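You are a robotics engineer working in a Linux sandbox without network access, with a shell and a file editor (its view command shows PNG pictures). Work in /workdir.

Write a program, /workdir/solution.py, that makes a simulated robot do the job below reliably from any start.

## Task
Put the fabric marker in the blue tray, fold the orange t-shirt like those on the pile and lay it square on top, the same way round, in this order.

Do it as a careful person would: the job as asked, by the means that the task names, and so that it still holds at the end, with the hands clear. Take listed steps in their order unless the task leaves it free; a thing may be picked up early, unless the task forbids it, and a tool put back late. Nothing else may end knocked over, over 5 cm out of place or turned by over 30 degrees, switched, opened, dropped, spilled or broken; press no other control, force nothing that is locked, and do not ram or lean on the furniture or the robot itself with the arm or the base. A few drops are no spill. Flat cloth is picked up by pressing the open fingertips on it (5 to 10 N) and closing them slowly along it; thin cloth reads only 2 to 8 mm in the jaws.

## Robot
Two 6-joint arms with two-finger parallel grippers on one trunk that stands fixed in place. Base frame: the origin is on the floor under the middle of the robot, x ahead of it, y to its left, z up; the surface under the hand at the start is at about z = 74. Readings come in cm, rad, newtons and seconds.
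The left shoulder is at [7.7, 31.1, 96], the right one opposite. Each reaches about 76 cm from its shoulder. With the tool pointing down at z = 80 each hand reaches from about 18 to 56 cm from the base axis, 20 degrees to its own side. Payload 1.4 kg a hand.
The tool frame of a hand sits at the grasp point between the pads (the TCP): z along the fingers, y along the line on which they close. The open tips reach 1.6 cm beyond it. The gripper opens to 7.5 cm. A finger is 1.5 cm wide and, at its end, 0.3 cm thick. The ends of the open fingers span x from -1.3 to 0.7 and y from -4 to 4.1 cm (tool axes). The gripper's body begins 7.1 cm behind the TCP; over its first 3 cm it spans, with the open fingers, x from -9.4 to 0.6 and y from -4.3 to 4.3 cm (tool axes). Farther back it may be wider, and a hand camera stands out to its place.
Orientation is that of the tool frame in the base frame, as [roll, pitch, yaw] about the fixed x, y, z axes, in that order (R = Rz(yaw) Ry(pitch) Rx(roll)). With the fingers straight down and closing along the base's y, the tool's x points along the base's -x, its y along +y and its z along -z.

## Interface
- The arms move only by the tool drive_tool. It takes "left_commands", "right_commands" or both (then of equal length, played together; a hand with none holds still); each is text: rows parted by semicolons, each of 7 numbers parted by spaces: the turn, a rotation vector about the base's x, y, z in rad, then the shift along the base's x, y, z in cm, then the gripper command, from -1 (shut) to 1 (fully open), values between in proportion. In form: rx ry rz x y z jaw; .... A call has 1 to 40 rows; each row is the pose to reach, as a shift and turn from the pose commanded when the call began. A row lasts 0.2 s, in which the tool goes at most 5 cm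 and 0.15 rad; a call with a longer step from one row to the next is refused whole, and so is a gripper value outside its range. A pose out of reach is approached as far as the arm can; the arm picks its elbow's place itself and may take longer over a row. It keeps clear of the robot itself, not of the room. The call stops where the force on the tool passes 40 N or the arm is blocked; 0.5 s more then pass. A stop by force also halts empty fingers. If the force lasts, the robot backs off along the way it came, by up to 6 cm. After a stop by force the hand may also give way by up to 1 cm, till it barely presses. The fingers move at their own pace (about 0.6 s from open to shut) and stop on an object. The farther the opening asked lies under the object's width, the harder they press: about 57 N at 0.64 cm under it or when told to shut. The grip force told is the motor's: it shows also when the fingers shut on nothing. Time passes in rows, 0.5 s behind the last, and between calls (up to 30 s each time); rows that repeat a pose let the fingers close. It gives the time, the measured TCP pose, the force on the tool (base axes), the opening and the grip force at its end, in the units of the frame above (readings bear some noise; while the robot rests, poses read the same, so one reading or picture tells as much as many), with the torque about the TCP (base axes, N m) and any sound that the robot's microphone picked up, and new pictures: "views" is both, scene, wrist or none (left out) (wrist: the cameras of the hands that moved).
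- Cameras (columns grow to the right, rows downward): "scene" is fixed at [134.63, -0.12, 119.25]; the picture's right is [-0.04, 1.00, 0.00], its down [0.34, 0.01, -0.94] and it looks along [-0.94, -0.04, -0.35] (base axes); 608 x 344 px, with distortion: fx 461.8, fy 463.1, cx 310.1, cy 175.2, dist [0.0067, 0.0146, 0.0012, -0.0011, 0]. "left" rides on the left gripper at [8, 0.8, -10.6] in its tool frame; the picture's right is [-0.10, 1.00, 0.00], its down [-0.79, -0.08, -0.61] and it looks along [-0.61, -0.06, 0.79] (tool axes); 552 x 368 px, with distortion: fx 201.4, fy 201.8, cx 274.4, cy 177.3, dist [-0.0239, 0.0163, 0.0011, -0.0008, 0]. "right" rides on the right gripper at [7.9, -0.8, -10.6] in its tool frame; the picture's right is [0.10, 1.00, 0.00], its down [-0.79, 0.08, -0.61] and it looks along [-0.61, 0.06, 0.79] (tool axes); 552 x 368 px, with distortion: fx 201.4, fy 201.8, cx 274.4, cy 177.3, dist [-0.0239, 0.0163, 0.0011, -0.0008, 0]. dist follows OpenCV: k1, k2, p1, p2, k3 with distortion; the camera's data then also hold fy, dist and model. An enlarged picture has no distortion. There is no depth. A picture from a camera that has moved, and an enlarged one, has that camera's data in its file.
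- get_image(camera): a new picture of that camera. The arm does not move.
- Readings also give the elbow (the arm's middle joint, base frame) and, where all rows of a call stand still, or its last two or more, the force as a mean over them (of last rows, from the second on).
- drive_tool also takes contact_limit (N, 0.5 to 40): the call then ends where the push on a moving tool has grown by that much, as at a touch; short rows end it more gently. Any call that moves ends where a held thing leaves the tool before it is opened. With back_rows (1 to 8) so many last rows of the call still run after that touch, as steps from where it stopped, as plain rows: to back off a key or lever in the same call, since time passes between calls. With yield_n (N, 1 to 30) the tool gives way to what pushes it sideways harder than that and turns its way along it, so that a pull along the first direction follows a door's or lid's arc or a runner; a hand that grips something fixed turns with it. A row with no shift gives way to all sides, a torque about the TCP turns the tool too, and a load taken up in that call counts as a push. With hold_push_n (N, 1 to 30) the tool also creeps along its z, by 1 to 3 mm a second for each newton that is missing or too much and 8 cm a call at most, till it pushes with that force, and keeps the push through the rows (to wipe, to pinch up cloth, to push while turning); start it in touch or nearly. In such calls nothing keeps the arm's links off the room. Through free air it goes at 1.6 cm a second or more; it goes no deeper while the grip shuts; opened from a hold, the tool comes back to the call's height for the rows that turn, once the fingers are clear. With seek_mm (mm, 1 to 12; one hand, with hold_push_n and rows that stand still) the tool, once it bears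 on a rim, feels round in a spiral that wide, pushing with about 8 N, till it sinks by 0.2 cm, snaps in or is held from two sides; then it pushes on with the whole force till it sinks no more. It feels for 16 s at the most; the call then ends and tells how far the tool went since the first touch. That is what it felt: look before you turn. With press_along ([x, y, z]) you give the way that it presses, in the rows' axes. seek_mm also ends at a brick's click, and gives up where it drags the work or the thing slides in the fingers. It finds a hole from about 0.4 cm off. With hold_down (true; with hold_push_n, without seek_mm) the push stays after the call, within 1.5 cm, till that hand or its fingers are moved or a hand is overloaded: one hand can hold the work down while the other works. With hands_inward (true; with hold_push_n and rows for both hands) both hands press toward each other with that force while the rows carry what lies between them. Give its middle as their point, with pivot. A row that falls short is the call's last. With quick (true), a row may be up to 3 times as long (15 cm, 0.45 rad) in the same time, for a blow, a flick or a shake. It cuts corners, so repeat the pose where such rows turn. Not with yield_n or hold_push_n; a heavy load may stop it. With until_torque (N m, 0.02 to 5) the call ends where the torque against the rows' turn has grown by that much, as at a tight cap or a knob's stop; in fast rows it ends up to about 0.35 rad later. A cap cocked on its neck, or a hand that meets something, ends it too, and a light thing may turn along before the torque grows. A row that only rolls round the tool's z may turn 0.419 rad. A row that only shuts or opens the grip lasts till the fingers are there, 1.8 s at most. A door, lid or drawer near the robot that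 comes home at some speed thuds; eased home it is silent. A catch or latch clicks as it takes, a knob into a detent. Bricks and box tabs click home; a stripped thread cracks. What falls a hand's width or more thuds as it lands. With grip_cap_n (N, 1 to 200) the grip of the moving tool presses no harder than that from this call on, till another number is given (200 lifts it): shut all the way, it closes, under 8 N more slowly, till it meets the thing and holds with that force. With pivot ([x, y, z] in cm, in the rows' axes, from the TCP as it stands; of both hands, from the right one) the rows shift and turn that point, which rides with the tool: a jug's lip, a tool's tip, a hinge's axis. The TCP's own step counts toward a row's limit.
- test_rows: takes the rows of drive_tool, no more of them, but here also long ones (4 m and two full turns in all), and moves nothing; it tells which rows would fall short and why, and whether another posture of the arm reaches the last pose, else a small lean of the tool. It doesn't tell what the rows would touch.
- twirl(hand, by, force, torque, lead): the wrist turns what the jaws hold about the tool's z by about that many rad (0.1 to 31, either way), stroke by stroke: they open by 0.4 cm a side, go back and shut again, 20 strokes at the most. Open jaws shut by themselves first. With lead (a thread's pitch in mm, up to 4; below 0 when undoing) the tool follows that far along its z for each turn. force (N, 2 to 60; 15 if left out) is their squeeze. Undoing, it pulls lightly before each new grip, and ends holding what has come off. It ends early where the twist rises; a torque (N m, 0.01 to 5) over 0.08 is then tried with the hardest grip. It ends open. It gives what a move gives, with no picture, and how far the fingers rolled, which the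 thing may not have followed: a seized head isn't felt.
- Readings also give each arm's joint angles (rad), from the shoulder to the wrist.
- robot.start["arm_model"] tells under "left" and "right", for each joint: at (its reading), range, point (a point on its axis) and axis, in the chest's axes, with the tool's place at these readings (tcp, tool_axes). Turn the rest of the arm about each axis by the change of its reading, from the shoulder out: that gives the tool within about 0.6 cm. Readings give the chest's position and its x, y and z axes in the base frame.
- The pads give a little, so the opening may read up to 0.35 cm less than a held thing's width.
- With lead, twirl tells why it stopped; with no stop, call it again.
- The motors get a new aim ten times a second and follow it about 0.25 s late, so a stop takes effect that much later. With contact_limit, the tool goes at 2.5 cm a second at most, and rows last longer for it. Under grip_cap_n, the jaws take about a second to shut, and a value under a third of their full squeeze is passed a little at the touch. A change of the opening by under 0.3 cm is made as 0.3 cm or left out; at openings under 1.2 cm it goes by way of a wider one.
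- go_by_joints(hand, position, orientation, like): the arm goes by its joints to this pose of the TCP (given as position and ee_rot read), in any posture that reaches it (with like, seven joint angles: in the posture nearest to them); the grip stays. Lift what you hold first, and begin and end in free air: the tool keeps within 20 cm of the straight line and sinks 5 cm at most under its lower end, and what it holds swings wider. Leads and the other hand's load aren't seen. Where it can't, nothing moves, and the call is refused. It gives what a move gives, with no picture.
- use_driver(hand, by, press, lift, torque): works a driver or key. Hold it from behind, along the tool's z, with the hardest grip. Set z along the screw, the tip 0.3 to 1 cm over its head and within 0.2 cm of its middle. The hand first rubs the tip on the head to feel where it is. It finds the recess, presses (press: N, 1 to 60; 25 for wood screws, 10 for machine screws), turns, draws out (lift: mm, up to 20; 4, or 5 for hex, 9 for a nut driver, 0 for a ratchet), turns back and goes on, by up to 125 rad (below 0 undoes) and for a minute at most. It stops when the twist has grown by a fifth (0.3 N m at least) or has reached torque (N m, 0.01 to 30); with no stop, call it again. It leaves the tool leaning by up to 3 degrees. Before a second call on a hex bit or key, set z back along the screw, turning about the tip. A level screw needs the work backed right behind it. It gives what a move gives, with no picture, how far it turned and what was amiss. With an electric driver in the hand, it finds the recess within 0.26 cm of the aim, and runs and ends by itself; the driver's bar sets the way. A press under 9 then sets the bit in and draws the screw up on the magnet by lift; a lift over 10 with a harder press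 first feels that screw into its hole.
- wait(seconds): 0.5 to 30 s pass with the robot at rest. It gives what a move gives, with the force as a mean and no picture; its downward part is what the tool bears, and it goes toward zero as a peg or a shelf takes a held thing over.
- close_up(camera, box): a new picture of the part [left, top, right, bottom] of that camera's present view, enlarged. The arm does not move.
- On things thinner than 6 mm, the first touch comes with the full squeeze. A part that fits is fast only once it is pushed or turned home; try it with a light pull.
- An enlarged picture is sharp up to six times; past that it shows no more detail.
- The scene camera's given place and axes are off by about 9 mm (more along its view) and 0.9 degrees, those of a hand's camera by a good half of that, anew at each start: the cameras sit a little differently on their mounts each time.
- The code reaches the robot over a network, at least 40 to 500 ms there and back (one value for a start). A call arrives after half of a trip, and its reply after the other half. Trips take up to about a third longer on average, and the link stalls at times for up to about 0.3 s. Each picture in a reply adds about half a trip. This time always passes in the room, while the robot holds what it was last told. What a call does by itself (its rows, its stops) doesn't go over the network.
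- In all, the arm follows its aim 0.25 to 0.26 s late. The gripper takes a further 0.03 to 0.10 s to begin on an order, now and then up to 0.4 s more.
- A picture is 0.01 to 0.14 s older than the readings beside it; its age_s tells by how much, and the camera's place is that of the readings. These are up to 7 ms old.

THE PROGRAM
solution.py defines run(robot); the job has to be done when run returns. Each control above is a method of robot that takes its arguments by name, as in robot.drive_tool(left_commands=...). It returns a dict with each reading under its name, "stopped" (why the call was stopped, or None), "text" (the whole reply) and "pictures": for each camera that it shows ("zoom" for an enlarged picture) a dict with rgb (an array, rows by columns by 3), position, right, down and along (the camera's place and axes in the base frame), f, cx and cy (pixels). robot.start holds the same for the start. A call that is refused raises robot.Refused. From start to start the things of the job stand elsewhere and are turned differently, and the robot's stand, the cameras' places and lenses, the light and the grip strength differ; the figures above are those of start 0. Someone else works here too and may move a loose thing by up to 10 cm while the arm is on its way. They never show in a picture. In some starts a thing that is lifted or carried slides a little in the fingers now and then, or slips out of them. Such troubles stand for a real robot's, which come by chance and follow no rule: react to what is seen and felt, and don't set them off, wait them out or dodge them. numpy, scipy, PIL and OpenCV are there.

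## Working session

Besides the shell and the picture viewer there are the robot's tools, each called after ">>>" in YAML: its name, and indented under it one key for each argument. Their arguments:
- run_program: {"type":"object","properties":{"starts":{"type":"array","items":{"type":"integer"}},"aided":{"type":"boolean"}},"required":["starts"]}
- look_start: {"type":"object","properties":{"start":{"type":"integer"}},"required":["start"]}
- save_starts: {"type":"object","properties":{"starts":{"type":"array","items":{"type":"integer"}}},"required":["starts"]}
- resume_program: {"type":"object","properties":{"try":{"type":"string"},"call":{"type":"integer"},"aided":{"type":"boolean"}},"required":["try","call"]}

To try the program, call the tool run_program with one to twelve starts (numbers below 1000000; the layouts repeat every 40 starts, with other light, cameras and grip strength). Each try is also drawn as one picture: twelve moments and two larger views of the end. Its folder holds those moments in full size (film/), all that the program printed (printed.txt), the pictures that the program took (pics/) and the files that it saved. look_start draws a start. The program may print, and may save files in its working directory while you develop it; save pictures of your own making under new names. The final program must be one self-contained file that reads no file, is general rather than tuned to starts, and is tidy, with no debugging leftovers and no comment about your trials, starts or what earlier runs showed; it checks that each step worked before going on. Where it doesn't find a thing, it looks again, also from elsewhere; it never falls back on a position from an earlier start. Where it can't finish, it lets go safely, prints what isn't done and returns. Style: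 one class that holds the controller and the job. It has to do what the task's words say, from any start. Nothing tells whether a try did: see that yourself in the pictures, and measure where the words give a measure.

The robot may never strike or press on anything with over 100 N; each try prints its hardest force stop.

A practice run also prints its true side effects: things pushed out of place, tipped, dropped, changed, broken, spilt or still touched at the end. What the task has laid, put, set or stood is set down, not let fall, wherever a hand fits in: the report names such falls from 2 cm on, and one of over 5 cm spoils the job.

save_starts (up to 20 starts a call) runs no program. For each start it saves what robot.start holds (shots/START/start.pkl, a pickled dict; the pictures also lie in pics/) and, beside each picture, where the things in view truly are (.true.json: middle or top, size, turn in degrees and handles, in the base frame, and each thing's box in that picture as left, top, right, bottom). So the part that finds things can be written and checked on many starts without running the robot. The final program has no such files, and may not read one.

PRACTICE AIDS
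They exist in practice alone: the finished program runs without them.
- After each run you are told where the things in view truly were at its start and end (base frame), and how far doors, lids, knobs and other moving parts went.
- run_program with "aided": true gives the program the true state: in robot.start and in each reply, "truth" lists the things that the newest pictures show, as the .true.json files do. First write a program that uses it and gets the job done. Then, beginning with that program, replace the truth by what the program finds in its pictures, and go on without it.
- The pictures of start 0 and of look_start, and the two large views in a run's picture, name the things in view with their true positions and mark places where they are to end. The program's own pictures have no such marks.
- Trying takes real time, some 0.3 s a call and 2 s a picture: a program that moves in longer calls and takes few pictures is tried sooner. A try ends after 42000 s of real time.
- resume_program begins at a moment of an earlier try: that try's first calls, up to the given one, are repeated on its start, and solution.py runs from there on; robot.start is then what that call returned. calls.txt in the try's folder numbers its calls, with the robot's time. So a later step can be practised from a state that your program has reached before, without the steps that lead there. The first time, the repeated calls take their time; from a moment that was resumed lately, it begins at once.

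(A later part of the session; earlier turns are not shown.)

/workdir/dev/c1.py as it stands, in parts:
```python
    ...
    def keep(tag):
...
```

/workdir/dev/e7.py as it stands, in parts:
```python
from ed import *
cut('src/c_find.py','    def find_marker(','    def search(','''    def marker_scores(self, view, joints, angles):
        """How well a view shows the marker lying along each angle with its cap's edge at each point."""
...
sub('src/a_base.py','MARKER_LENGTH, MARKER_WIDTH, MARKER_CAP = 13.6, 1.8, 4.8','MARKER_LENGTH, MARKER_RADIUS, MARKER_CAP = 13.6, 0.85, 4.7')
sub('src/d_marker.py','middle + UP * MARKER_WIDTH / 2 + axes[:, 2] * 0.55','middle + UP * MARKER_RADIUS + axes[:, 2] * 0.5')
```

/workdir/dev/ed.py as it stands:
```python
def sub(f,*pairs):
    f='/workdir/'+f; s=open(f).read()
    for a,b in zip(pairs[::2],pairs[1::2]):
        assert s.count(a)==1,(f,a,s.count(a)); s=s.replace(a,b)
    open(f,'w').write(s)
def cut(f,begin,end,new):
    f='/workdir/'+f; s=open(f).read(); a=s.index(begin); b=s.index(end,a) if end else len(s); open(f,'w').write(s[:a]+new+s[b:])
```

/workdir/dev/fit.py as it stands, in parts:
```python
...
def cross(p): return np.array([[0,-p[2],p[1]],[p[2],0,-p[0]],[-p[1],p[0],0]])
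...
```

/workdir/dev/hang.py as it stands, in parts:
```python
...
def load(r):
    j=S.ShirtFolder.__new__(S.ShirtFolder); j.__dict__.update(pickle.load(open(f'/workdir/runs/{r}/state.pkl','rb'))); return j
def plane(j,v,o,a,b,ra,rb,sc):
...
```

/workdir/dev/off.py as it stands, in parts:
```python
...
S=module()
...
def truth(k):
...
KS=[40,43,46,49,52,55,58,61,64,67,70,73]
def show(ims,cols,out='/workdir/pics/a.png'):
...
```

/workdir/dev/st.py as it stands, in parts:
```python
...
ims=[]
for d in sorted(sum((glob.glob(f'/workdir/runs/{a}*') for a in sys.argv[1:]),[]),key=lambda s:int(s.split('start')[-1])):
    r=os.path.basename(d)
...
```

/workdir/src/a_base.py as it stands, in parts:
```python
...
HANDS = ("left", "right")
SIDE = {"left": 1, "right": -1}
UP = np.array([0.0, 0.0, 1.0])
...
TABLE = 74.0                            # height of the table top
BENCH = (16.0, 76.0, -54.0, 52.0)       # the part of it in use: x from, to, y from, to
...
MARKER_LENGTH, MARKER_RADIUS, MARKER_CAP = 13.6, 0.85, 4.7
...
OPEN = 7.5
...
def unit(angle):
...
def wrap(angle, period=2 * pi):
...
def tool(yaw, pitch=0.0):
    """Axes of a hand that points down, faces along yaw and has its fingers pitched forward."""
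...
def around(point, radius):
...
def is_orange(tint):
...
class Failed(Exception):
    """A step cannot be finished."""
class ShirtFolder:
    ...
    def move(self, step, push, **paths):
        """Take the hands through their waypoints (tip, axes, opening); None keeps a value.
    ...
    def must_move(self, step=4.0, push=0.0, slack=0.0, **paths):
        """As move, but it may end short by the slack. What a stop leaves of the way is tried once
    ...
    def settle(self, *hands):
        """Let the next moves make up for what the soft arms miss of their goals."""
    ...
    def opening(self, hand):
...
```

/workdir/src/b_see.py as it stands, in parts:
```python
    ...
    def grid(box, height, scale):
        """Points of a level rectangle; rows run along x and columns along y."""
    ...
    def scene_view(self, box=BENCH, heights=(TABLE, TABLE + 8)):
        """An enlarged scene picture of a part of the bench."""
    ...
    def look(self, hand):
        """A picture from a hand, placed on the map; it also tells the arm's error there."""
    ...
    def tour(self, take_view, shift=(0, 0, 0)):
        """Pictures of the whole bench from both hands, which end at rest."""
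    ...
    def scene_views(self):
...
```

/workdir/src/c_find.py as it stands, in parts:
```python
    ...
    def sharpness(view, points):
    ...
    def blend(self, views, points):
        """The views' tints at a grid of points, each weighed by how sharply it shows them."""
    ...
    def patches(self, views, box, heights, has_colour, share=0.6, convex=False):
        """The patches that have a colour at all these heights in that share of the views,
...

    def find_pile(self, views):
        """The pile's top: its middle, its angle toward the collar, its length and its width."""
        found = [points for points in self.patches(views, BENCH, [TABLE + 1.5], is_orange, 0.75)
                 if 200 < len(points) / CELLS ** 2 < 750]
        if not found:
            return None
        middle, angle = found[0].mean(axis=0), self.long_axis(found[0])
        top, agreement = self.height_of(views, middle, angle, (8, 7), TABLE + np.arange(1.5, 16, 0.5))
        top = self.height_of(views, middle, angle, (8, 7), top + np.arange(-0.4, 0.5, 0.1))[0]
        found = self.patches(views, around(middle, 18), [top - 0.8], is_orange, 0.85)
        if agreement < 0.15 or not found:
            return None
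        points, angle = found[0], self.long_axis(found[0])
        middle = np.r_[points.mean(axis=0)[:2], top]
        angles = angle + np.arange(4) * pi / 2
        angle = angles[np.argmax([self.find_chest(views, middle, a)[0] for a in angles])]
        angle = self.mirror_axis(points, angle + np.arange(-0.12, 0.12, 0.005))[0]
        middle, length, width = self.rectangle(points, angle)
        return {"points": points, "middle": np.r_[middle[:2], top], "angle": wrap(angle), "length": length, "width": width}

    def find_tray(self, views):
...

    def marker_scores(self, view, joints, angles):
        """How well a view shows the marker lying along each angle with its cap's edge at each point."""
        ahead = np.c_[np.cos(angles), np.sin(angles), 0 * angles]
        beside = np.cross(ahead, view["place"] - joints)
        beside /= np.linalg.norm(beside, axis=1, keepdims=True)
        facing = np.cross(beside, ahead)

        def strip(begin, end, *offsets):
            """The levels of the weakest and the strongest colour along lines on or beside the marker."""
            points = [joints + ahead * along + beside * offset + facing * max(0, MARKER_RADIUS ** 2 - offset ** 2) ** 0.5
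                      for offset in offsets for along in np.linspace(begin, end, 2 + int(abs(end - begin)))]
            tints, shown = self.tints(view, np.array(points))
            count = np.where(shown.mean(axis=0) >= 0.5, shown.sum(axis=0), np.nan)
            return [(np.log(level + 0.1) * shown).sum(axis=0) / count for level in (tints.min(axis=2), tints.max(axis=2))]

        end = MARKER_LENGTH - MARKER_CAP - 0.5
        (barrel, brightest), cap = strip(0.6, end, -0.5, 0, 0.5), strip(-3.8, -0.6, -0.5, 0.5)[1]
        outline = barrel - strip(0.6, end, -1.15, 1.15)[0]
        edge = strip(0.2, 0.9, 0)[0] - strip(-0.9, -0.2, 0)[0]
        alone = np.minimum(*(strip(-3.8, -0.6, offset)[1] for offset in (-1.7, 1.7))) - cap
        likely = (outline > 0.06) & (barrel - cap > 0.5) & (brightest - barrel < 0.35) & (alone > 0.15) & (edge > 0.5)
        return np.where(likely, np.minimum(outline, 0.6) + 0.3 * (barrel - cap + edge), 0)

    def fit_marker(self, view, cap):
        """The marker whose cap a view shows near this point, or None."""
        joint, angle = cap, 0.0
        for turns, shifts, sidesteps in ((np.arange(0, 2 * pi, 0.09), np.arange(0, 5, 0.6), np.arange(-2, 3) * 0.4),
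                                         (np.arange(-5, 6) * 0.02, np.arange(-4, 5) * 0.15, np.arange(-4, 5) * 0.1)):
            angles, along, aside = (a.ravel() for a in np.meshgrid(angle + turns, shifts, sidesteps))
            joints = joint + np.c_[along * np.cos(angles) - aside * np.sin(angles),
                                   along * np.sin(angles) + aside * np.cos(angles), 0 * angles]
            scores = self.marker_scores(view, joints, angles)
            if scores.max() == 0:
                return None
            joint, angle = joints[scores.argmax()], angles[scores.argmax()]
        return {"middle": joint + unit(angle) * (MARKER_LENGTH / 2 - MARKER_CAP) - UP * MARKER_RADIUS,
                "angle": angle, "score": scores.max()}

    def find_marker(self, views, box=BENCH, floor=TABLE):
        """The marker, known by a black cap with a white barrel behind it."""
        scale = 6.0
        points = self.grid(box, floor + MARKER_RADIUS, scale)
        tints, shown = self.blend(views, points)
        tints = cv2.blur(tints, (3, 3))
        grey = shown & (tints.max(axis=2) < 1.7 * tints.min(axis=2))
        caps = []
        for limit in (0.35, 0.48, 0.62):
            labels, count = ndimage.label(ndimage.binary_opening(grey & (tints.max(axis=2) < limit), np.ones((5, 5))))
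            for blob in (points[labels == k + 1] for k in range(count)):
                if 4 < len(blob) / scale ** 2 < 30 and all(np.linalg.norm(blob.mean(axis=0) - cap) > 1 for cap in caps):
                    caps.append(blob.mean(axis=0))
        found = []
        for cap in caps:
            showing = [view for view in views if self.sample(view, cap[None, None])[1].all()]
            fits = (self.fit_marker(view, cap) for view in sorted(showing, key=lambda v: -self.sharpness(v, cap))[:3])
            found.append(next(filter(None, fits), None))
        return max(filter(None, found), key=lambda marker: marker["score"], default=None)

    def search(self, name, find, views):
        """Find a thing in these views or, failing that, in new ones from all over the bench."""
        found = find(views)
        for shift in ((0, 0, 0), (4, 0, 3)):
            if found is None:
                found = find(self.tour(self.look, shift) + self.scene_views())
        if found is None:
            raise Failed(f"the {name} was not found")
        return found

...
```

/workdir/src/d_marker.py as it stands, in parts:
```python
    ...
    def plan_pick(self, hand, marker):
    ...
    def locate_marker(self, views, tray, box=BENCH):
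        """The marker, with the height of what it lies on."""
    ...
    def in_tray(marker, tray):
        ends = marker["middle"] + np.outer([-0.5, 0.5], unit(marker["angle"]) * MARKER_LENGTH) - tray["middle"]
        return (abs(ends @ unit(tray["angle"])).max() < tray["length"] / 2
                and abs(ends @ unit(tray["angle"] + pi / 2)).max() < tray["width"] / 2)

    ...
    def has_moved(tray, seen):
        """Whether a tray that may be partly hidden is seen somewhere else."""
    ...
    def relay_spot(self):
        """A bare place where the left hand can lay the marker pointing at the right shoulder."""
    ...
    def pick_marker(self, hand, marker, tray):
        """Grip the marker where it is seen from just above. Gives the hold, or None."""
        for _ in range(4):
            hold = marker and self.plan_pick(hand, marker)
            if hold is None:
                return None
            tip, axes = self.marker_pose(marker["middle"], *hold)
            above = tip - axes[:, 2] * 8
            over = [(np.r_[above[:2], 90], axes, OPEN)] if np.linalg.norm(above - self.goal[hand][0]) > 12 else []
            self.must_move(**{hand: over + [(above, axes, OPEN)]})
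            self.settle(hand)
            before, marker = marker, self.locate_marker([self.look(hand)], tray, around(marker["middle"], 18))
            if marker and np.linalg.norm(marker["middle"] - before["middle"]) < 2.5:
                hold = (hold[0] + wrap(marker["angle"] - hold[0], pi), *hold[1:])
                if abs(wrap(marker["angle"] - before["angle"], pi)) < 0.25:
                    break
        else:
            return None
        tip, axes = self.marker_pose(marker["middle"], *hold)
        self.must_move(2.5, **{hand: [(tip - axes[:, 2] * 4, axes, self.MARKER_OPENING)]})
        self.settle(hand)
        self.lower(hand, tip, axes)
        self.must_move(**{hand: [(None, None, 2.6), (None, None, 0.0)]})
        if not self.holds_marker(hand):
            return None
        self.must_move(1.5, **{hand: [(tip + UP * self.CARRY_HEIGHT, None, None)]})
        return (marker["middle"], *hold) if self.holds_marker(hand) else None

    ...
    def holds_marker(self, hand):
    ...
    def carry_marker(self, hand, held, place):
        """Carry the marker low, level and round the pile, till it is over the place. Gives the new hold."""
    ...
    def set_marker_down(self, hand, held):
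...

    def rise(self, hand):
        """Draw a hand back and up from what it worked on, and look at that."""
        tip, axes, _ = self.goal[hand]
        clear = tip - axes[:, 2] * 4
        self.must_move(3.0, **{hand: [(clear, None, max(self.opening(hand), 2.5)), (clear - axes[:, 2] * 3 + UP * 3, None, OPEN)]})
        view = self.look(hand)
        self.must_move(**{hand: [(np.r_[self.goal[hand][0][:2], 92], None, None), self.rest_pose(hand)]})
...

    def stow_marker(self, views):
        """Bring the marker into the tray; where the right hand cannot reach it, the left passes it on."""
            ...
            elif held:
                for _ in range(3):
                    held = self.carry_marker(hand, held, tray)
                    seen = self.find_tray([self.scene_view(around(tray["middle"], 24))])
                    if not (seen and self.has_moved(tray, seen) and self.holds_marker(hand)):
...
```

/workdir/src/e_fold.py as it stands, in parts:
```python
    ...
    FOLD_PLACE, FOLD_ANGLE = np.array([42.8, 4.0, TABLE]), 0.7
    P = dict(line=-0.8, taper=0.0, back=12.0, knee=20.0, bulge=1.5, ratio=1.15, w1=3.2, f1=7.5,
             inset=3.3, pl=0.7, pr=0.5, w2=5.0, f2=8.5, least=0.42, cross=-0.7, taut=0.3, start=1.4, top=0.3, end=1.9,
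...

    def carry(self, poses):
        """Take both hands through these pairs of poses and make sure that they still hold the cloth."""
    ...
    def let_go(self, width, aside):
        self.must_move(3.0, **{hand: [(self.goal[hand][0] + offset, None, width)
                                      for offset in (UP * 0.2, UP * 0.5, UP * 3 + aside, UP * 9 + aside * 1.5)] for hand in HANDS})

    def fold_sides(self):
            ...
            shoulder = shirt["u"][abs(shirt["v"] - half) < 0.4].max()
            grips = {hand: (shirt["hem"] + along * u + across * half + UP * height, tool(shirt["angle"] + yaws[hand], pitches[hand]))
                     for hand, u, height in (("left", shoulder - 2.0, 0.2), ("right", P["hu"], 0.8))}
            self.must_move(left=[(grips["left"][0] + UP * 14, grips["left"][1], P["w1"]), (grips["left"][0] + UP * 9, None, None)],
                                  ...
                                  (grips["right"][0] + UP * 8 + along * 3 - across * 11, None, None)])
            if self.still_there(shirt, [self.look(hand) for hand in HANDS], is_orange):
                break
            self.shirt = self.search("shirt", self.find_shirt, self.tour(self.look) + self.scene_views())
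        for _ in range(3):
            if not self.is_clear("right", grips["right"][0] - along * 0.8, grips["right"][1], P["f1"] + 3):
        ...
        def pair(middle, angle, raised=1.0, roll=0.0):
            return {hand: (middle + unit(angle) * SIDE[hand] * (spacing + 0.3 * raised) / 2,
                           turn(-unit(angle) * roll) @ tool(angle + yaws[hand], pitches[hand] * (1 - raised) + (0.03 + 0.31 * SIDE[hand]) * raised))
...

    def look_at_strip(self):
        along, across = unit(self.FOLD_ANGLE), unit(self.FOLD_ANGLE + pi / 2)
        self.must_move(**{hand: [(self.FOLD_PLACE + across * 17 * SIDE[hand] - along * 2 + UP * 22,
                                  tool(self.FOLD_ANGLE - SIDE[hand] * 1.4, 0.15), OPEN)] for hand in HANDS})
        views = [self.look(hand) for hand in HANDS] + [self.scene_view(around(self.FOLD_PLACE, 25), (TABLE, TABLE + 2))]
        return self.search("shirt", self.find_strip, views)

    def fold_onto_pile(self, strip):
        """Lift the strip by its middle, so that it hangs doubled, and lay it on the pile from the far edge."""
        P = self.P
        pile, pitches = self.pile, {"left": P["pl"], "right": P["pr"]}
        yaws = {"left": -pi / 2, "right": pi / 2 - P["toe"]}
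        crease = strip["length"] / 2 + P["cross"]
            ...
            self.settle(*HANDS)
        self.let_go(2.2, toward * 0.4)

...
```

View /workdir/pics/a.png

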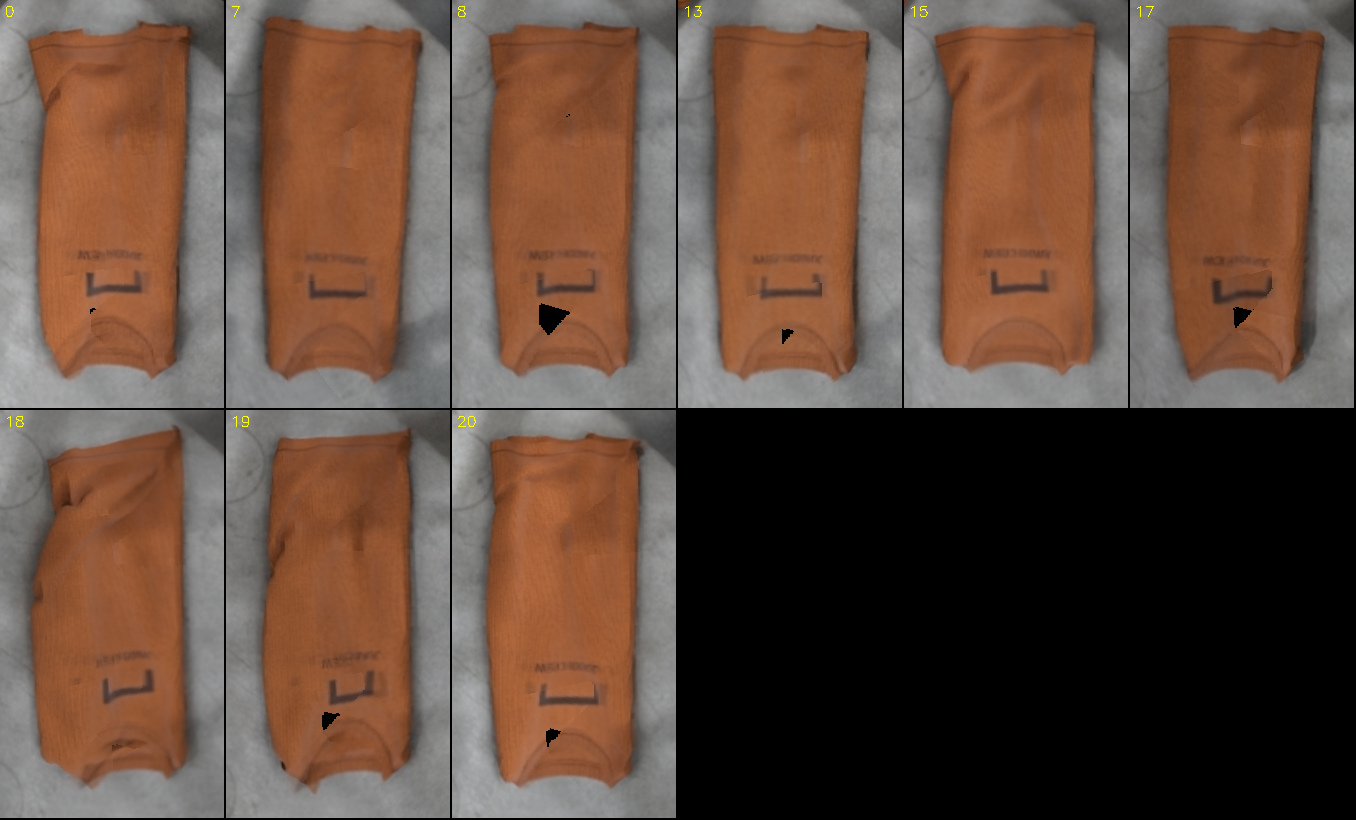

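```bash
cd /workdir/dev; cat > h1.py <<'E'
"""h1.py run-prefix : the shirt hanging in the first fold"""
from hang import *
import glob,os
from off import show
ims=[]
for d in sorted(sum((glob.glob(f'/workdir/runs/{a}*') for a in sys.argv[1:]),[]),key=lambda s:int(s.split('start')[-1])):
    r=os.path.basename(d)
    if not os.path.exists(d+'/state.pkl'): continue
    j=load(r)
    if 'strip' not in j.keep: continue
    v=j.keep['shots'][3] if 'shots' in j.keep else j.keep['zooms'][-6]
    im=cv2.resize(v['rgb'],(420,int(420*v['rgb'].shape[0]/v['rgb'].shape[1]))); cv2.putText(im,r[9:],(4,16),0,.5,(255,255,0),1); ims.append(im)
show(ims,4)
E
python3 h1.py 019; for k in 18 19 20 8; do grep -E "^(fold_sides|let_go)" ../runs/019_start$k/out.txt | sed -e 's/real=[0-9]* //' | cut -c1-170 | tail -8 | head -7; echo; done
```

```text
fold_sides:1017 t=131.2 | l [58.8 10.8 83.5] d[-0.2 0. 0.1] a1 w3.22 Fz-0 | r [23.9 -2.8 83. ] d[-0.2 -0.1 -0. ] a0 w3.15 Fz1
fold_sides:1026 t=135.9 | l [58.8 10.7 76.5] d[-0.2 -0. 0.1] a0 w3.22 Fz0 | r [21.1 8.2 77.1] d[0. 0.1 0.1] a1 w3.15 Fz1
fold_sides:1032 t=144.7 | l [58.8 10.9 78.1] d[-0.2 0.1 -0.9] a1 w0.30 Fz-1 | r [21.2 5.5 78.7] d[-0. -0.1 -0.5] a0 w0.21 Fz-1
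fold_sides:1047 t=148.5 | l [ 51.9 22.8 108.3] d[-0.1 -0.1 -0.7] a16 w0.30 Fz2 | r [ 22.9 -1.8 108.9] d[ 0.2 0. -0.1] a31 w0.21 Fz1
fold_sides:1049 t=152.0 | l [65.1 7.2 91.5] d[-0.1 -0. 0.3] a28 w0.30 Fz-0 | r [ 36. -17.4 91. ] d[ 0.2 0.2 -0.1] a2 w0.21 Fz1
fold_sides:1050 t=156.0 | l [52.6 21.9 75.3] d[-0. -0.2 0. ] a1 w0.30 Fz1 | r [23.4 -2.4 75.5] d[0.2 0.2 0.2] a1 w0.21 Fz1
let_go:1003 t=158.1 | l [51.7 23.2 84.2] d[ 0.1 -0.1 -0.1] a0 w2.48 Fz-2 | r [22.3 -1.3 84. ] d[ 0. 0.1 -0.3] a0 w2.51 Fz-0

fold_sides:1017 t=97.0 | l [59.2 10.1 83. ] d[-0.3 -0.1 -0.4] a1 w3.19 Fz0 | r [24.6 -3.1 82.9] d[-0.2 -0.1 -0.1] a0 w3.15 Fz1
fold_sides:1026 t=100.4 | l [59.4 10.1 76.5] d[-0.1 -0.1 0.1] a0 w3.19 Fz1 | r [20.9 7.9 77. ] d[-0.1 0.1 -0. ] a0 w3.15 Fz-0
fold_sides:1032 t=117.7 | l [59.5 10.2 78.5] d[-0. -0. -0.5] a1 w0.27 Fz-1 | r [21.2 5.1 78.7] d[ 0. -0.2 -0.5] a0 w0.21 Fz-2
fold_sides:1047 t=121.4 | l [ 52.4 22.7 108.5] d[-0.1 -0. -0.5] a16 w0.25 Fz-1 | r [ 23. -2.2 109. ] d[ 0.3 0.1 -0. ] a35 w0.21 Fz1
fold_sides:1049 t=124.7 | l [64.9 7.3 90.3] d[-0.5 0. -1.2] a27 w0.25 Fz-0 | r [ 35.9 -17.5 91.6] d[ 0.2 0.2 -0. ] a5 w0.19 Fz0
fold_sides:1050 t=128.2 | l [52.4 22.2 75. ] d[-0.2 -0.2 -0.3] a1 w0.25 Fz1 | r [23.1 -2.4 75.5] d[0.1 0.2 0.2] a1 w0.19 Fz1
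let_go:1003 t=130.1 | l [51.8 23.6 84.1] d[ 0.1 0. -0.2] a0 w2.45 Fz-1 | r [22. -1.4 84.1] d[-0. 0. -0.2] a0 w2.49 Fz-1

fold_sides:1017 t=99.3 | l [59.1 10.4 83.1] d[-0.3 -0.1 -0.3] a1 w3.24 Fz1 | r [24.3 -2.9 83. ] d[-0.1 -0. -0.1] a0 w3.15 Fz0
fold_sides:1026 t=104.4 | l [59.4 10.3 76.6] d[-0.1 -0.2 0.2] a0 w3.24 Fz1 | r [20.7 8.1 77.1] d[0. 0.2 0. ] a1 w3.15 Fz0
fold_sides:1032 t=113.6 | l [59.2 10.7 78.1] d[-0.3 0.2 -1. ] a1 w0.27 Fz-2 | r [20.8 5.1 78.8] d[-0.1 -0.4 -0.5] a1 w0.21 Fz-2
fold_sides:1047 t=117.5 | l [ 52.3 23. 109.2] d[-0.2 0.1 0. ] a17 w0.27 Fz-2 | r [ 22.7 -2.4 109.1] d[ 0.2 -0.1 -0.1] a32 w0.21 Fz-2
fold_sides:1049 t=120.8 | l [65. 7.4 90.4] d[-0.5 -0. -1.2] a27 w0.27 Fz0 | r [ 35.8 -17.6 91.5] d[ 0.2 0.2 -0. ] a2 w0.21 Fz0
fold_sides:1050 t=125.1 | l [52.6 22.5 75.1] d[-0.2 -0.1 -0.2] a0 w0.27 Fz1 | r [23. -2.3 75.4] d[0.2 0.4 0.1] a1 w0.21 Fz1
let_go:1003 t=127.3 | l [51.7 23.9 84.1] d[-0.1 0.1 -0.2] a0 w2.46 Fz-1 | r [21.7 -1.5 84.1] d[-0.1 0. -0.2] a0 w2.52 Fz-1

fold_sides:1026 t=94.2 | l [59.2 10.2 76.7] d[-0.1 -0.1 0.3] a0 w3.19 Fz1 | r [20.7 7.6 76.9] d[-0. 0.1 -0.1] a0 w3.19 Fz0
fold_sides:1032 t=102.1 | l [59.1 10.4 77.9] d[-0.2 0.2 -1.1] a1 w0.29 Fz-1 | r [20.9 5. 79. ] d[ 0. -0.1 -0.2] a0 w0.22 Fz-1
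fold_sides:1047 t=105.6 | l [ 52.2 22.9 108.1] d[-0. -0.1 -0.6] a15 w0.29 Fz2 | r [ 22.7 -2. 108.5] d[ 0.3 0. -0.3] a31 w0.22 Fz-2
fold_sides:1049 t=108.9 | l [65. 7.3 90. ] d[-0.4 -0.1 -1. ] a26 w0.29 Fz0 | r [ 35.8 -17.5 90.8] d[ 0.2 0.3 -0.2] a3 w0.22 Fz0
fold_sides:1050 t=112.2 | l [52.6 22.1 74.9] d[-0.2 -0.1 -0.4] a1 w0.29 Fz1 | r [23.3 -2.5 75.6] d[0.2 0.3 0.3] a1 w0.22 Fz2
let_go:1003 t=114.0 | l [52.1 23.4 84. ] d[ 0.2 -0. -0.3] a0 w2.50 Fz-1 | r [22.3 -1.6 84.1] d[ 0.1 0. -0.2] a0 w2.52 Fz-1
let_go:1003 t=140.9 | l [ 19.9 -28.7 82.5] d[0. 0. 0.] a0 w2.21 Fz2 | r [ 20. -40.1 81.9] d[0. 0. 0.] a0 w2.16 Fz-1 STOP None..None["left row 1 (row 1: the arm would meet
```

View /workdir/pics/a.png

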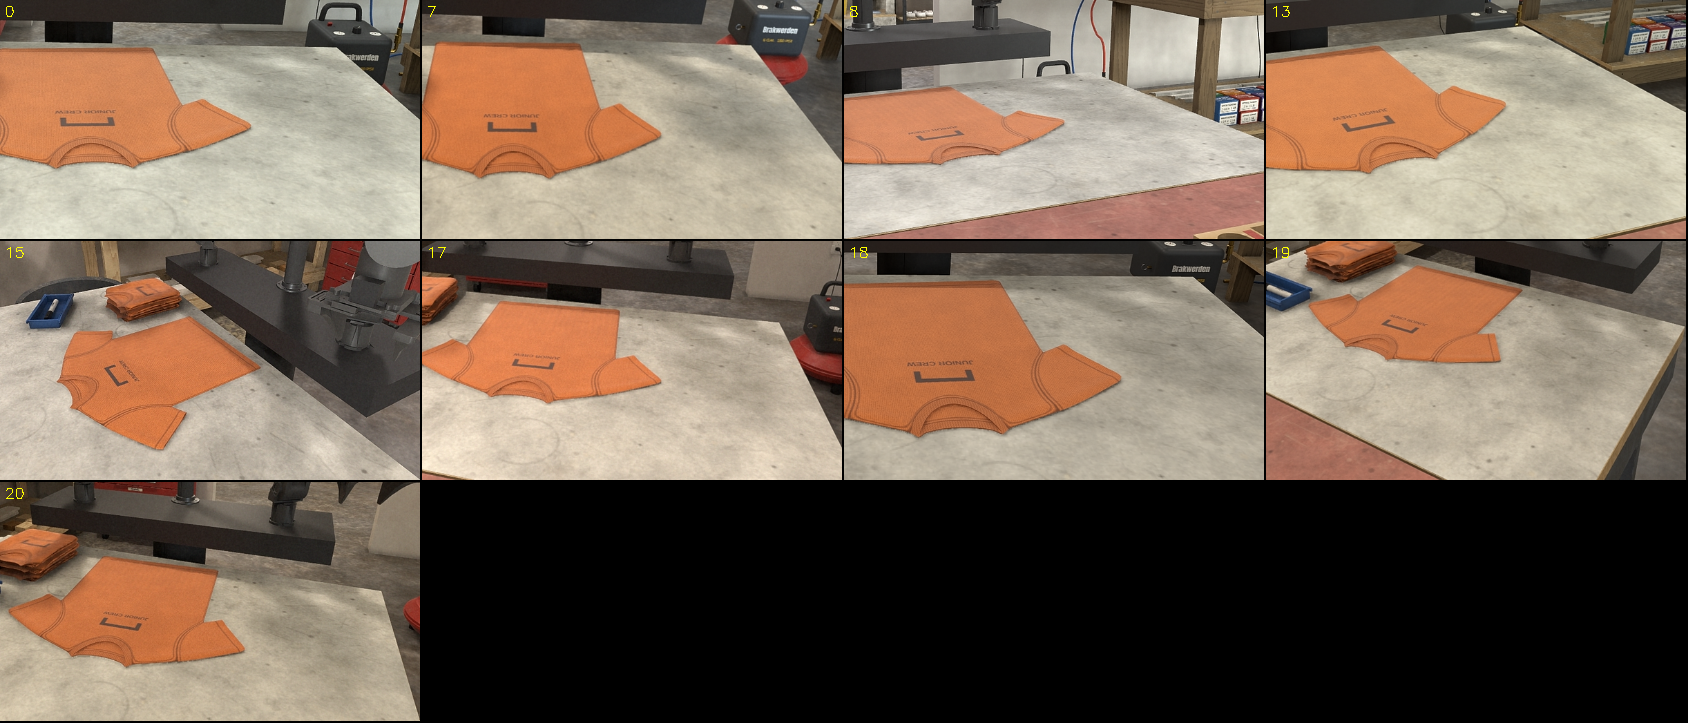

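```bash
cd /workdir/dev; sed -i "s/\['zooms'\]\[-6\]/['zooms'][-5]/" h1.py; python3 h1.py 019
```

```text
(no output)
```

View /workdir/pics/a.png

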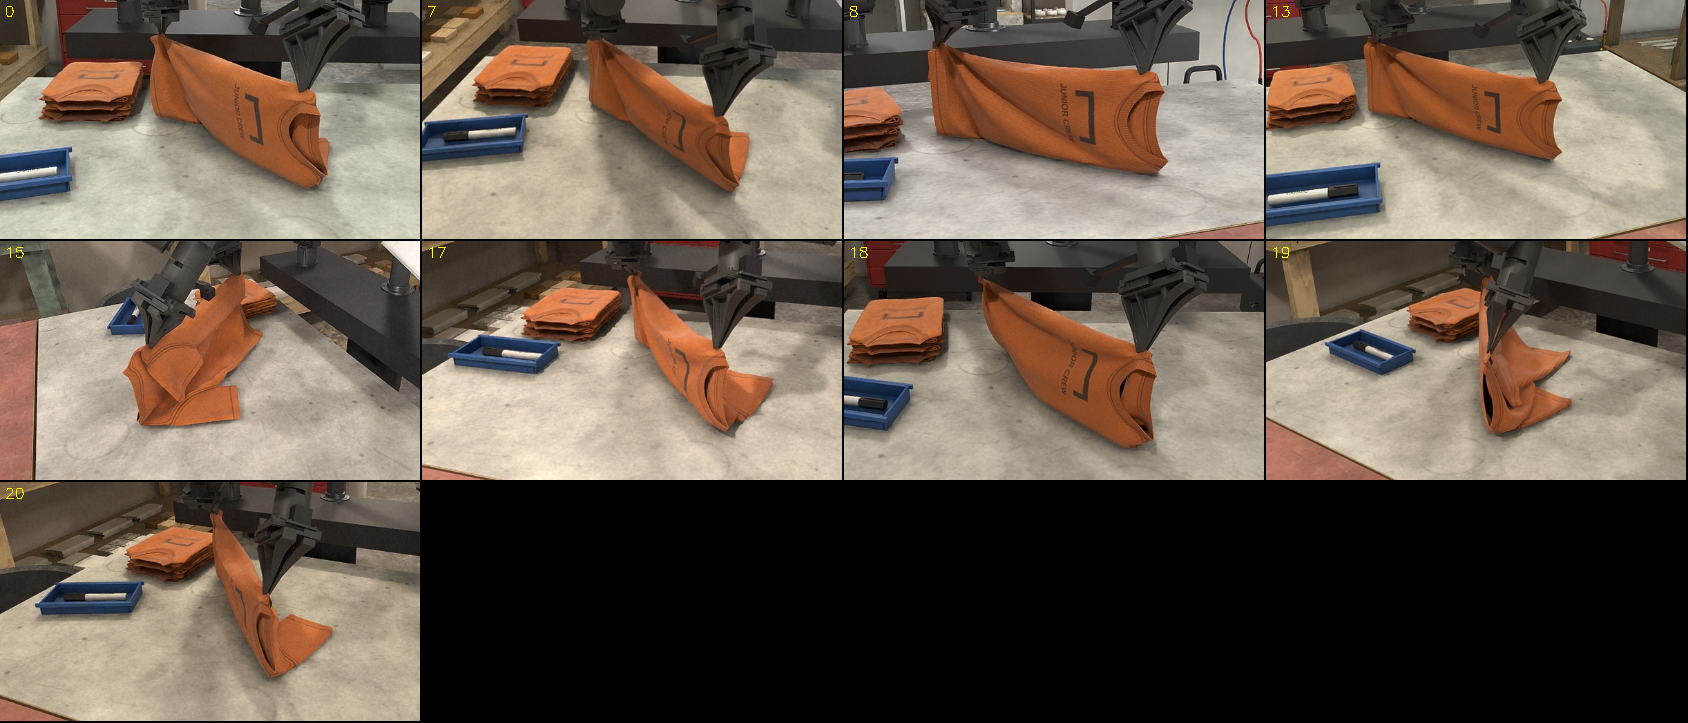

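```bash
cd /workdir/dev; cat > e8.py <<'E'
from ed import *
cut('src/c_find.py','    def marker_scores(','    def find_marker(','''    def marker_scores(self, view, joints, angles):
        """How well a view shows the marker lying along each angle with its cap's edge at each point,
        and whether all its parts stand out there."""
        ahead = np.c_[np.cos(angles), np.sin(angles), 0 * angles]
        beside = np.cross(ahead, view["place"] - joints)
        beside /= np.linalg.norm(beside, axis=1, keepdims=True)
        facing = np.cross(beside, ahead)

        def strip(begin, end, *offsets):
            """The mean levels of the colours along lines on or beside the marker."""
            points = [joints + ahead * along + beside * offset + facing * max(0, MARKER_RADIUS ** 2 - offset ** 2) ** 0.5
                      for offset in offsets for along in np.linspace(begin, end, 2 + int(end - begin))]
            tints, shown = self.tints(view, np.array(points))
            count = np.where(shown.mean(axis=0) >= 0.5, shown.sum(axis=0), np.nan)
            return (np.log(tints + 0.1) * shown[..., None]).sum(axis=0) / count[:, None]

        end = MARKER_LENGTH - MARKER_CAP - 0.5
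        barrel, cap = strip(0.6, end, -0.5, 0, 0.5), strip(-3.8, -0.6, -0.5, 0.5)
        white, black = barrel.min(axis=1), cap.max(axis=1)
        flanks = white - np.array([strip(0.6, end, offset).min(axis=1) for offset in (-1.15, 1.15)])
        edge = (strip(0.2, 0.9, 0) - strip(-0.9, -0.2, 0)).min(axis=1)
        apart = np.min([abs(strip(-3.8, -0.6, offset) - cap).max(axis=1) for offset in (-1.7, 1.7)], axis=0)
        uneven = np.maximum(abs(strip(0.6, 3, -0.5, 0, 0.5) - barrel), abs(strip(-1.6, -0.6, -0.5, 0.5) - cap)).max(axis=1)
        scores = np.minimum(flanks.mean(axis=0), 0.6) + 0.3 * (white - black + edge) + 0.3 * np.minimum(apart, 0.5)
        distinct = ((flanks.min(axis=0) > 0.04) & (flanks.mean(axis=0) > 0.22) & (white - black > 0.7) & (edge > 0.5) & (apart > 0.3)
                    & (uneven < 0.25) & (np.ptp(barrel, axis=1) < 0.2) & (np.ptp(cap, axis=1) < 0.35))
        return np.nan_to_num(scores), distinct

    def fit_marker(self, view, cap):
        """The marker whose cap a view shows near this point, or None."""
        joint, angle = cap, 0.0
        for turns, shifts, sidesteps in ((np.arange(0, 2 * pi, 0.09), np.arange(0, 5, 0.6), np.arange(-2, 3) * 0.4),
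                                         (np.arange(-5, 6) * 0.02, np.arange(-4, 5) * 0.15, np.arange(-4, 5) * 0.1)):
            angles, along, aside = (a.ravel() for a in np.meshgrid(angle + turns, shifts, sidesteps))
            joints = joint + np.c_[along * np.cos(angles) - aside * np.sin(angles),
                                   along * np.sin(angles) + aside * np.cos(angles), 0 * angles]
            scores, distinct = self.marker_scores(view, joints, angles)
            best = scores.argmax()
            joint, angle = joints[best], angles[best]
        middle = joint + unit(angle) * (MARKER_LENGTH / 2 - MARKER_CAP) - UP * MARKER_RADIUS
        return {"middle": middle, "angle": angle, "score": scores[best]} if distinct[best] else None

''')
E
python3 e8.py; cat > m4.py <<'E'
from hang import *
from off import show,truth,survey,KS
import glob,os,time
W=lambda a:np.degrees(S.wrap(a,np.pi))
n=dict(true=0,false=0); 
for d in sorted(glob.glob('/workdir/runs/01[69]*')):
    r=os.path.basename(d)
    if not os.path.exists(d+'/state.pkl'): continue
    j=load(r); k=int(r.split('start')[1]); T=truth(k); M=T['fabric marker'][0]; Y=T['blue tray'][0]['top']
    if 'survey' not in j.keep: continue
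    t=time.time(); m=j.find_marker(j.keep['survey']); t=time.time()-t
    o='%s %s %.1fs '%(r,m and (m['middle']-M['centre'])[:2].round(1),t)
    for v in j.keep.get('looks',[])+j.keep['zooms']:
        m=j.find_marker([v])
        if not m: o+='-' if v['camera']=='scene' else '_'; continue
        p=m['middle']; true=(p[1]>22 and p[1]<48 and p[0]>22 and (abs(S.wrap(m['angle']-np.radians(M['yaw']),np.pi))<.2 or abs(m['angle']%6.283-4.3)<.3 and p[0]<33)) or (np.hypot(*(p-Y)[:2])<4.5 and abs(S.wrap(m['angle']-np.radians(T['blue tray'][0]['yaw']),np.pi))<.3)
        o+=v['camera'][0] if true else '[%s %.0f,%.0f %.1f]'%(v['camera'][0],*p[:2],m['score'])
    print(o)
E
time python3 m4.py
```

```text
016_start0 [1.  0.2] 0.7s llrr__-s-s-s-
016_start1 [-0.1  0.5] 1.4s llllrr____rrr-s--ss[s 55,-32 1.3]s-s-s--
016_start10 [-0.5 -0.1] 1.3s l_llrr__-s-s-s-ss
016_start11 [-0.1  0. ] 1.4s llrr__--ss-s-
016_start2 [-0.7 -0. ] 1.0s llrrr__-s-s-s-
016_start3 [ 1.4 -0.1] 1.4s llssss
016_start4 [ 0.5 -0.3] 1.2s llrr____rrr-s-s-s------
016_start5 [ 0.3 -0.1] 1.3s llrr____rrr-s-s-s-s-s--
016_start6 [-0.8  0. ] 0.9s llrr__[s 46,-51 1.3]s[s 46,-51 1.3]s[s 41,-40 1.5][s 45,-51 1.3]-
016_start7 [-1.4  0.1] 1.0s llrr__-s-s-s-
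016_start8 [-0.3  0.1] 1.7s llrr__-sss---
016_start9 [0.7 0.3] 1.3s llrr____rrr---s[s 49,-41 1.3]s------
019_start0 [0.8 0.1] 1.1s llrr__l_r_-s-s[s 54,-40 1.3]s------
019_start12 [-0.3  0.5] 1.5s ll___-sss
019_start13 [-1.7  0.4] 1.2s llrrrrr__l_rr-sssss[s 57,-33 1.3]s-s----
019_start14 [-0.2  0.6] 1.5s llrrr-s[s 21,-51 1.7]s-[s 54,-34 1.6]-
019_start15 [1.2 0.3] 1.2s llrr___r_rl________r[l 17,9 0.9]rl_________[l 17,9 0.9]rl[r 17,-5 1.2]______r_[s 67,-48 1.0]s-s-sssssssssss--
019_start16 [ 0.8 -0.5] 1.2s ll________-s-s-s-s-s-s-s-s-s-s
019_start17 [-1.   0.4] 1.7s llrr____r_-s-s[s 43,-42 1.5]s-s-s-s
019_start18 [-0.9  0.2] 1.1s ll_____rrr____r_-s-s-s-s-s---s--
019_start19 [-0.2 -0.6] 1.1s l_llrr____r_-s-s-s-s-s-s--
019_start20 [-0.4 -0.2] 1.3s llrr____r_[s 62,-50 1.4]s[s 62,-50 1.4]s[s 45,-41 1.2]s-s-s--
019_start7 [-1.3  0.1] 0.9s llrr____r_-s-s-s-s-s--
019_start8 [-0.4 -0.1] 1.3s llllrr____r_-s-sss--------
real	3m9.105s
user	3m1.487s
sys	0m8.893s
```

```bash
cd /workdir/dev; cat > e9.py <<'E'
from ed import *
sub('src/c_find.py','key=lambda v: -self.sharpness(v, cap))[:3])','key=lambda v: -self.sharpness(v, cap))[:2])',
'''    def find_pile(self, views):''','''    def find_pile(self, views, box=BENCH):''',
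'''self.patches(views, BENCH, [TABLE + 1.5], is_orange, 0.75)''','''self.patches(views, box, [TABLE + 1.5], is_orange, 0.75)''')
cut('src/c_find.py','    def search(',None,'''    def search(self, name, find, views=None):
        """Find a thing in these views or, failing that, in new ones from all over the bench."""
        found = views and find(views)
        for shift in ((0, 0, 0), (4, 0, 3)):
            found = found or find(self.tour(self.look, shift) + self.scene_views())
        if not found:
            raise Failed(f"the {name} was not found")
        return found

    def still_there(self, cloth, views):
        """Whether new views show cloth within 1 cm of wherever it was found."""
        points = cloth["points"][::len(cloth["points"]) // 3000 + 1]
        tints, shown = self.blend(views, points + np.array([unit(k * pi / 4) for k in range(8)])[:, None])
        missing = (shown & ~is_orange(tints) & (tints.max(axis=2) > 0.5)).all(axis=0)
        return missing.sum() <= 0.01 * shown.all(axis=0).sum()

''')
cut('src/d_marker.py','    def stow_marker(',None,'''    def bring_marker(self, hand, marker, tray):
        """Take the marker to the tray or, with the left hand, toward it. Gives where to look for it next."""
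        held = self.pick_marker(hand, marker, tray)
        if held is None:
            return marker["middle"]
        held = self.carry_marker(hand, held, tray if hand == "right" else self.relay_spot())
        for _ in range(2 if hand == "right" else 0):
            seen = self.find_tray([self.scene_view(around(tray["middle"], 24))])
            if not (seen and self.has_moved(tray, seen) and self.holds_marker(hand)):
                break
            tray, held = seen, self.carry_marker(hand, held, seen)
        if self.holds_marker(hand):
            self.set_marker_down(hand, held)
        return held[0]

    def stow_marker(self, views):
        """Bring the marker into the tray; where the right hand cannot reach it, the left passes it on."""
        tray = self.search("tray", self.find_tray, views[-2:])
        marker = self.search("marker", lambda seen: self.locate_marker(seen, tray), views)
        for _ in range(8):
            if self.in_tray(marker, tray):
                return tray
            hand = next((hand for hand in HANDS[::-1] if self.plan_pick(hand, marker)), None)
            if hand is None:
                raise Failed("the marker lies out of reach")
            try:
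                near = self.bring_marker(hand, marker, tray)
            except Failed:
                self.put_down(hand)
                near = None
            views = [self.rise(hand)] + self.scene_views()
            tray = self.search("tray", self.find_tray, views[-2:])
            marker = (near is not None and self.locate_marker(views, tray, around(near, 17))
                      or self.search("marker", lambda seen: self.locate_marker(seen, tray)))
        raise Failed("the marker did not get into the tray")

''')
sub('src/d_marker.py','''        return (abs(ends @ unit(tray["angle"])).max() < tray["length"] / 2
                and abs(ends @ unit(tray["angle"] + pi / 2)).max() < tray["width"] / 2)''',
'''        return (abs(ends @ unit(tray["angle"])).max() < tray["length"] / 2 - 0.3
                and abs(ends @ unit(tray["angle"] + pi / 2)).max() < tray["width"] / 2 - 0.3)''',
'''    def rise(self, hand):''','''    def put_down(self, *hands):
        """Lower whatever the hands hold to what is below it and open them there."""
        paths = {}
        for hand in hands:
            tip, _, width = self.goal[hand]
            if width == 0 and self.opening(hand) > 0.04:
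                over_pile = self.pile and np.linalg.norm(self.pile["points"][:, :2] - tip[:2], axis=1).min() < 2
                paths[hand] = [(np.r_[tip[:2], self.pile["middle"][2] + 2.2 if over_pile else TABLE + 1.2], None, None)]
        if paths:
            self.move(1.5, 0.0, **paths)
            self.move(1.5, 0.0, **{hand: [(None, None, 3.0), (None, None, None)] for hand in paths})

    def rise(self, hand):''')
cut('src/e_fold.py','    P = dict(','    def carry(','''    P = dict(line=-0.8, hem=0.0, taper=0.0, back=12.0, knee=20.0, bulge=1.5, ratio=1.15, w1=3.2, f1=7.5, taut1=0.3,
             inset=3.3, pl=0.7, pr=0.3, w2=5.0, f2=8.5, least=0.34, cross=-0.7, taut=0.3, start=1.4, top=0.3, end=1.9,
             bulge2=1.0, low=2.2, rows2=14, toe=0.2, roll=0.12, shift=1.0, hyaw=-0.45, hu=2.4)

    def pinch(self, grips, width, push, thickness):
        """Press the open fingertips on the cloth at each hand's (point, axes) and close them along it.
        A hand that gets less than the thickness tries once more; an empty one twice."""
        def press(rows):
            return self.move(1.2, [row[2] for row in rows], **{
                hand: [(grips[hand][0] + UP * height, None, opening) for height, opening, _ in rows] for hand in todo})

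        todo = list(grips)
        for least in (thickness, 0.08, 0.08):
            self.must_move(2.5, **{hand: [(grips[hand][0] + UP * 2.0, grips[hand][1], width)] for hand in todo})
            self.settle(*todo)
            shut = [(-0.3, 0.0, push), (-0.36, 0.0, push)]
            if not press([(height, width, 0.0) for height in (1.4, 1.0, 0.65, 0.3, 0.0)]
                         + [(0.0, width, push * part) for part in (0.15, 0.35, 0.65, 1.0, 1.0)]
                         + [(-0.06 * k, width * (1 - 0.16 * k), push) for k in range(1, 5)] + shut):
                press(shut)
            todo = [hand for hand in todo if not least < self.opening(hand) < 1.5]
            self.must_move(1.2, **{hand: [(grips[hand][0] + UP * 0.6, None, None)] for hand in grips})
            if not todo:
                return
            self.must_move(2.0, **{hand: [(None, None, width), (None, None, None), (grips[hand][0] + UP * 2.5, None, None)]
                                   for hand in todo})
            push += 2
        raise Failed("the cloth could not be pinched")

''')
sub('src/e_fold.py','for offset in (UP * 0.2, UP * 0.5, UP * 3 + aside, UP * 9 + aside * 1.5)]','for offset in (UP * 0.2 + aside * 0.5, UP * 0.5 + aside * 0.7, UP * 3 + aside, UP * 9 + aside * 1.5)]',
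'self.let_go(2.2, toward * 0.4)','self.let_go(2.2, toward * 0.9)',
'''        for _ in range(3):
            shirt = self.shirt
''','''        for _ in range(4):
            shirt = self.shirt
''',
'''shirt["hem"] + along * u + across * half + UP * height,''','''shirt["hem"] + along * u + across * v + UP * height,''',
'''for hand, u, height in (("left", shoulder - 2.0, 0.2), ("right", P["hu"], 0.8))}''','''for hand, u, v, height in (("left", shoulder - 2.0, half, 0.2), ("right", P["hu"], half - P["hem"], 0.8))}''',
'''            if self.still_there(shirt, [self.look(hand) for hand in HANDS], is_orange):
                break
            self.shirt = self.search("shirt", self.find_shirt, self.tour(self.look) + self.scene_views())
''','''            if self.still_there(shirt, [self.look(hand) for hand in HANDS]):
                break
            self.shirt = self.search("flat shirt", self.find_shirt)
        else:
            raise Failed("the shirt does not stay in one place")
''',
'(spacing + 0.3 * raised)','(spacing + P["taut1"] * raised)',
'''    def look_at_strip(self):
        along, across = unit(self.FOLD_ANGLE), unit(self.FOLD_ANGLE + pi / 2)
        self.must_move(**{hand: [(self.FOLD_PLACE + across * 17 * SIDE[hand] - along * 2 + UP * 22,
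                                  tool(self.FOLD_ANGLE - SIDE[hand] * 1.4, 0.15), OPEN)] for hand in HANDS})
        views = [self.look(hand) for hand in HANDS] + [self.scene_view(around(self.FOLD_PLACE, 25), (TABLE, TABLE + 2))]
        return self.search("shirt", self.find_strip, views)
''','''    def look_at_strip(self):
        """See that the pile is where it was, and how the strip lies."""
        along, across = unit(self.FOLD_ANGLE), unit(self.FOLD_ANGLE + pi / 2)
        poses = {hand: [(self.FOLD_PLACE + across * 17 * SIDE[hand] - along * 2 + UP * 22,
                         tool(self.FOLD_ANGLE - SIDE[hand] * 1.4, 0.15), OPEN)] for hand in HANDS}
        self.must_move(left=poses["left"], right=[(self.pile["middle"] + [1, 9, 18], tool(-0.9, -0.25), OPEN)])
        if not self.still_there(self.pile, [self.look("right")]):
            self.pile = self.search("pile", lambda seen: self.find_pile(seen, around(self.pile["middle"], 24)))
        self.must_move(**poses)
        views = [self.look(hand) for hand in HANDS] + [self.scene_view(around(self.FOLD_PLACE, 25), (TABLE, TABLE + 2))]
        return self.search("folded shirt", self.find_strip, views)
''')
E
python3 e9.py; cat > m8.py <<'E'
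from hang import *
import glob,os
for d in sorted(glob.glob('/workdir/runs/01[69]*')):
    r=os.path.basename(d)
    if not os.path.exists(d+'/state.pkl'): continue
    j=load(r)
    if 'strip' not in j.keep: continue
    L=j.keep['looks']; i=[n for n,v in enumerate(L) if v['camera']=='left' and v['tcp'][0]>55 and v['tcp'][1]<14 and v['tcp'][2]<88]
    o=[]
    for n in i:
      for sh in ((0,0,0),(3,0,0),(-3,0,0),(0,3,0),(0,-3,0)):
        P=j.shirt['points'][::8]+sh; t,s=j.blend(L[n:n+2],P+np.array([S.unit(k*np.pi/4) for k in range(8)])[:,None])
        o.append(round(100*(s&~S.is_orange(t)&(t.max(2)>.5)).all(0).sum()/s.all(0).sum(),1))
    print(r,np.array(o))
E
python3 m8.py
```

```text
016_start1 [ 0.  12.4  6.5  9.4  7.9]
016_start4 [ 0.  11.7  7.7  9.2  7.3]
016_start5 [ 0.  11.7  6.   7.5  4. ]
016_start9 [ 0.  11.4  5.1  5.6  6.9]
019_start0 [0.  9.3 7.  6.5 1.6]
019_start13 [0.  8.8 8.  7.2 1.3]
019_start15 [16.9 31.4 14.  23.2 18.8 11.8 26.2  9.6 18.3 12.9 11.6 26.2 10.6 18.  12.7]
019_start17 [0.  8.8 6.5 7.3 1.4]
019_start18 [0.  8.8 6.4 6.2 1.1]
019_start19 [0.  9.4 7.  7.3 1.3]
019_start20 [0.  9.6 6.3 6.7 1.2]
019_start7 [0.  9.  4.9 6.7 1. ]
019_start8 [0.  8.9 7.2 6.6 1.2]
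```

```bash
cd /workdir/dev; cat > m9.py <<'E'
from hang import *
from off import show
j=load('019_start15'); L=j.keep['looks']; i=[n for n,v in enumerate(L) if v['camera']=='left' and v['tcp'][0]>55 and v['tcp'][1]<14 and v['tcp'][2]<88][0]
ims=[]
print(j.table_colour)
for v in L[i:i+2]:
    g=j.grid((16,76,-35,35),74.2,5.); t,s=j.blend([v],g); a=np.clip(t*140,0,255); o=S.is_orange(t); print(np.median(t[o&s],axis=0))
    P=((j.shirt['points'][::5,:2]-[16,-35])*5).astype(int); b=np.dstack([o*255]*3).astype(float); b[P[:,0],P[:,1]]=(255,0,0)
    ims+=[v['rgb'],a,b]
show(ims,3)
E
python3 m9.py
```

```text
{'left': array([184., 177., 163.], dtype=float32), 'right': array([182., 174., 162.], dtype=float32), 'scene': array([188., 177., 162.], dtype=float32)}
[1.   0.6  0.39]
[1.03 0.61 0.38]
```

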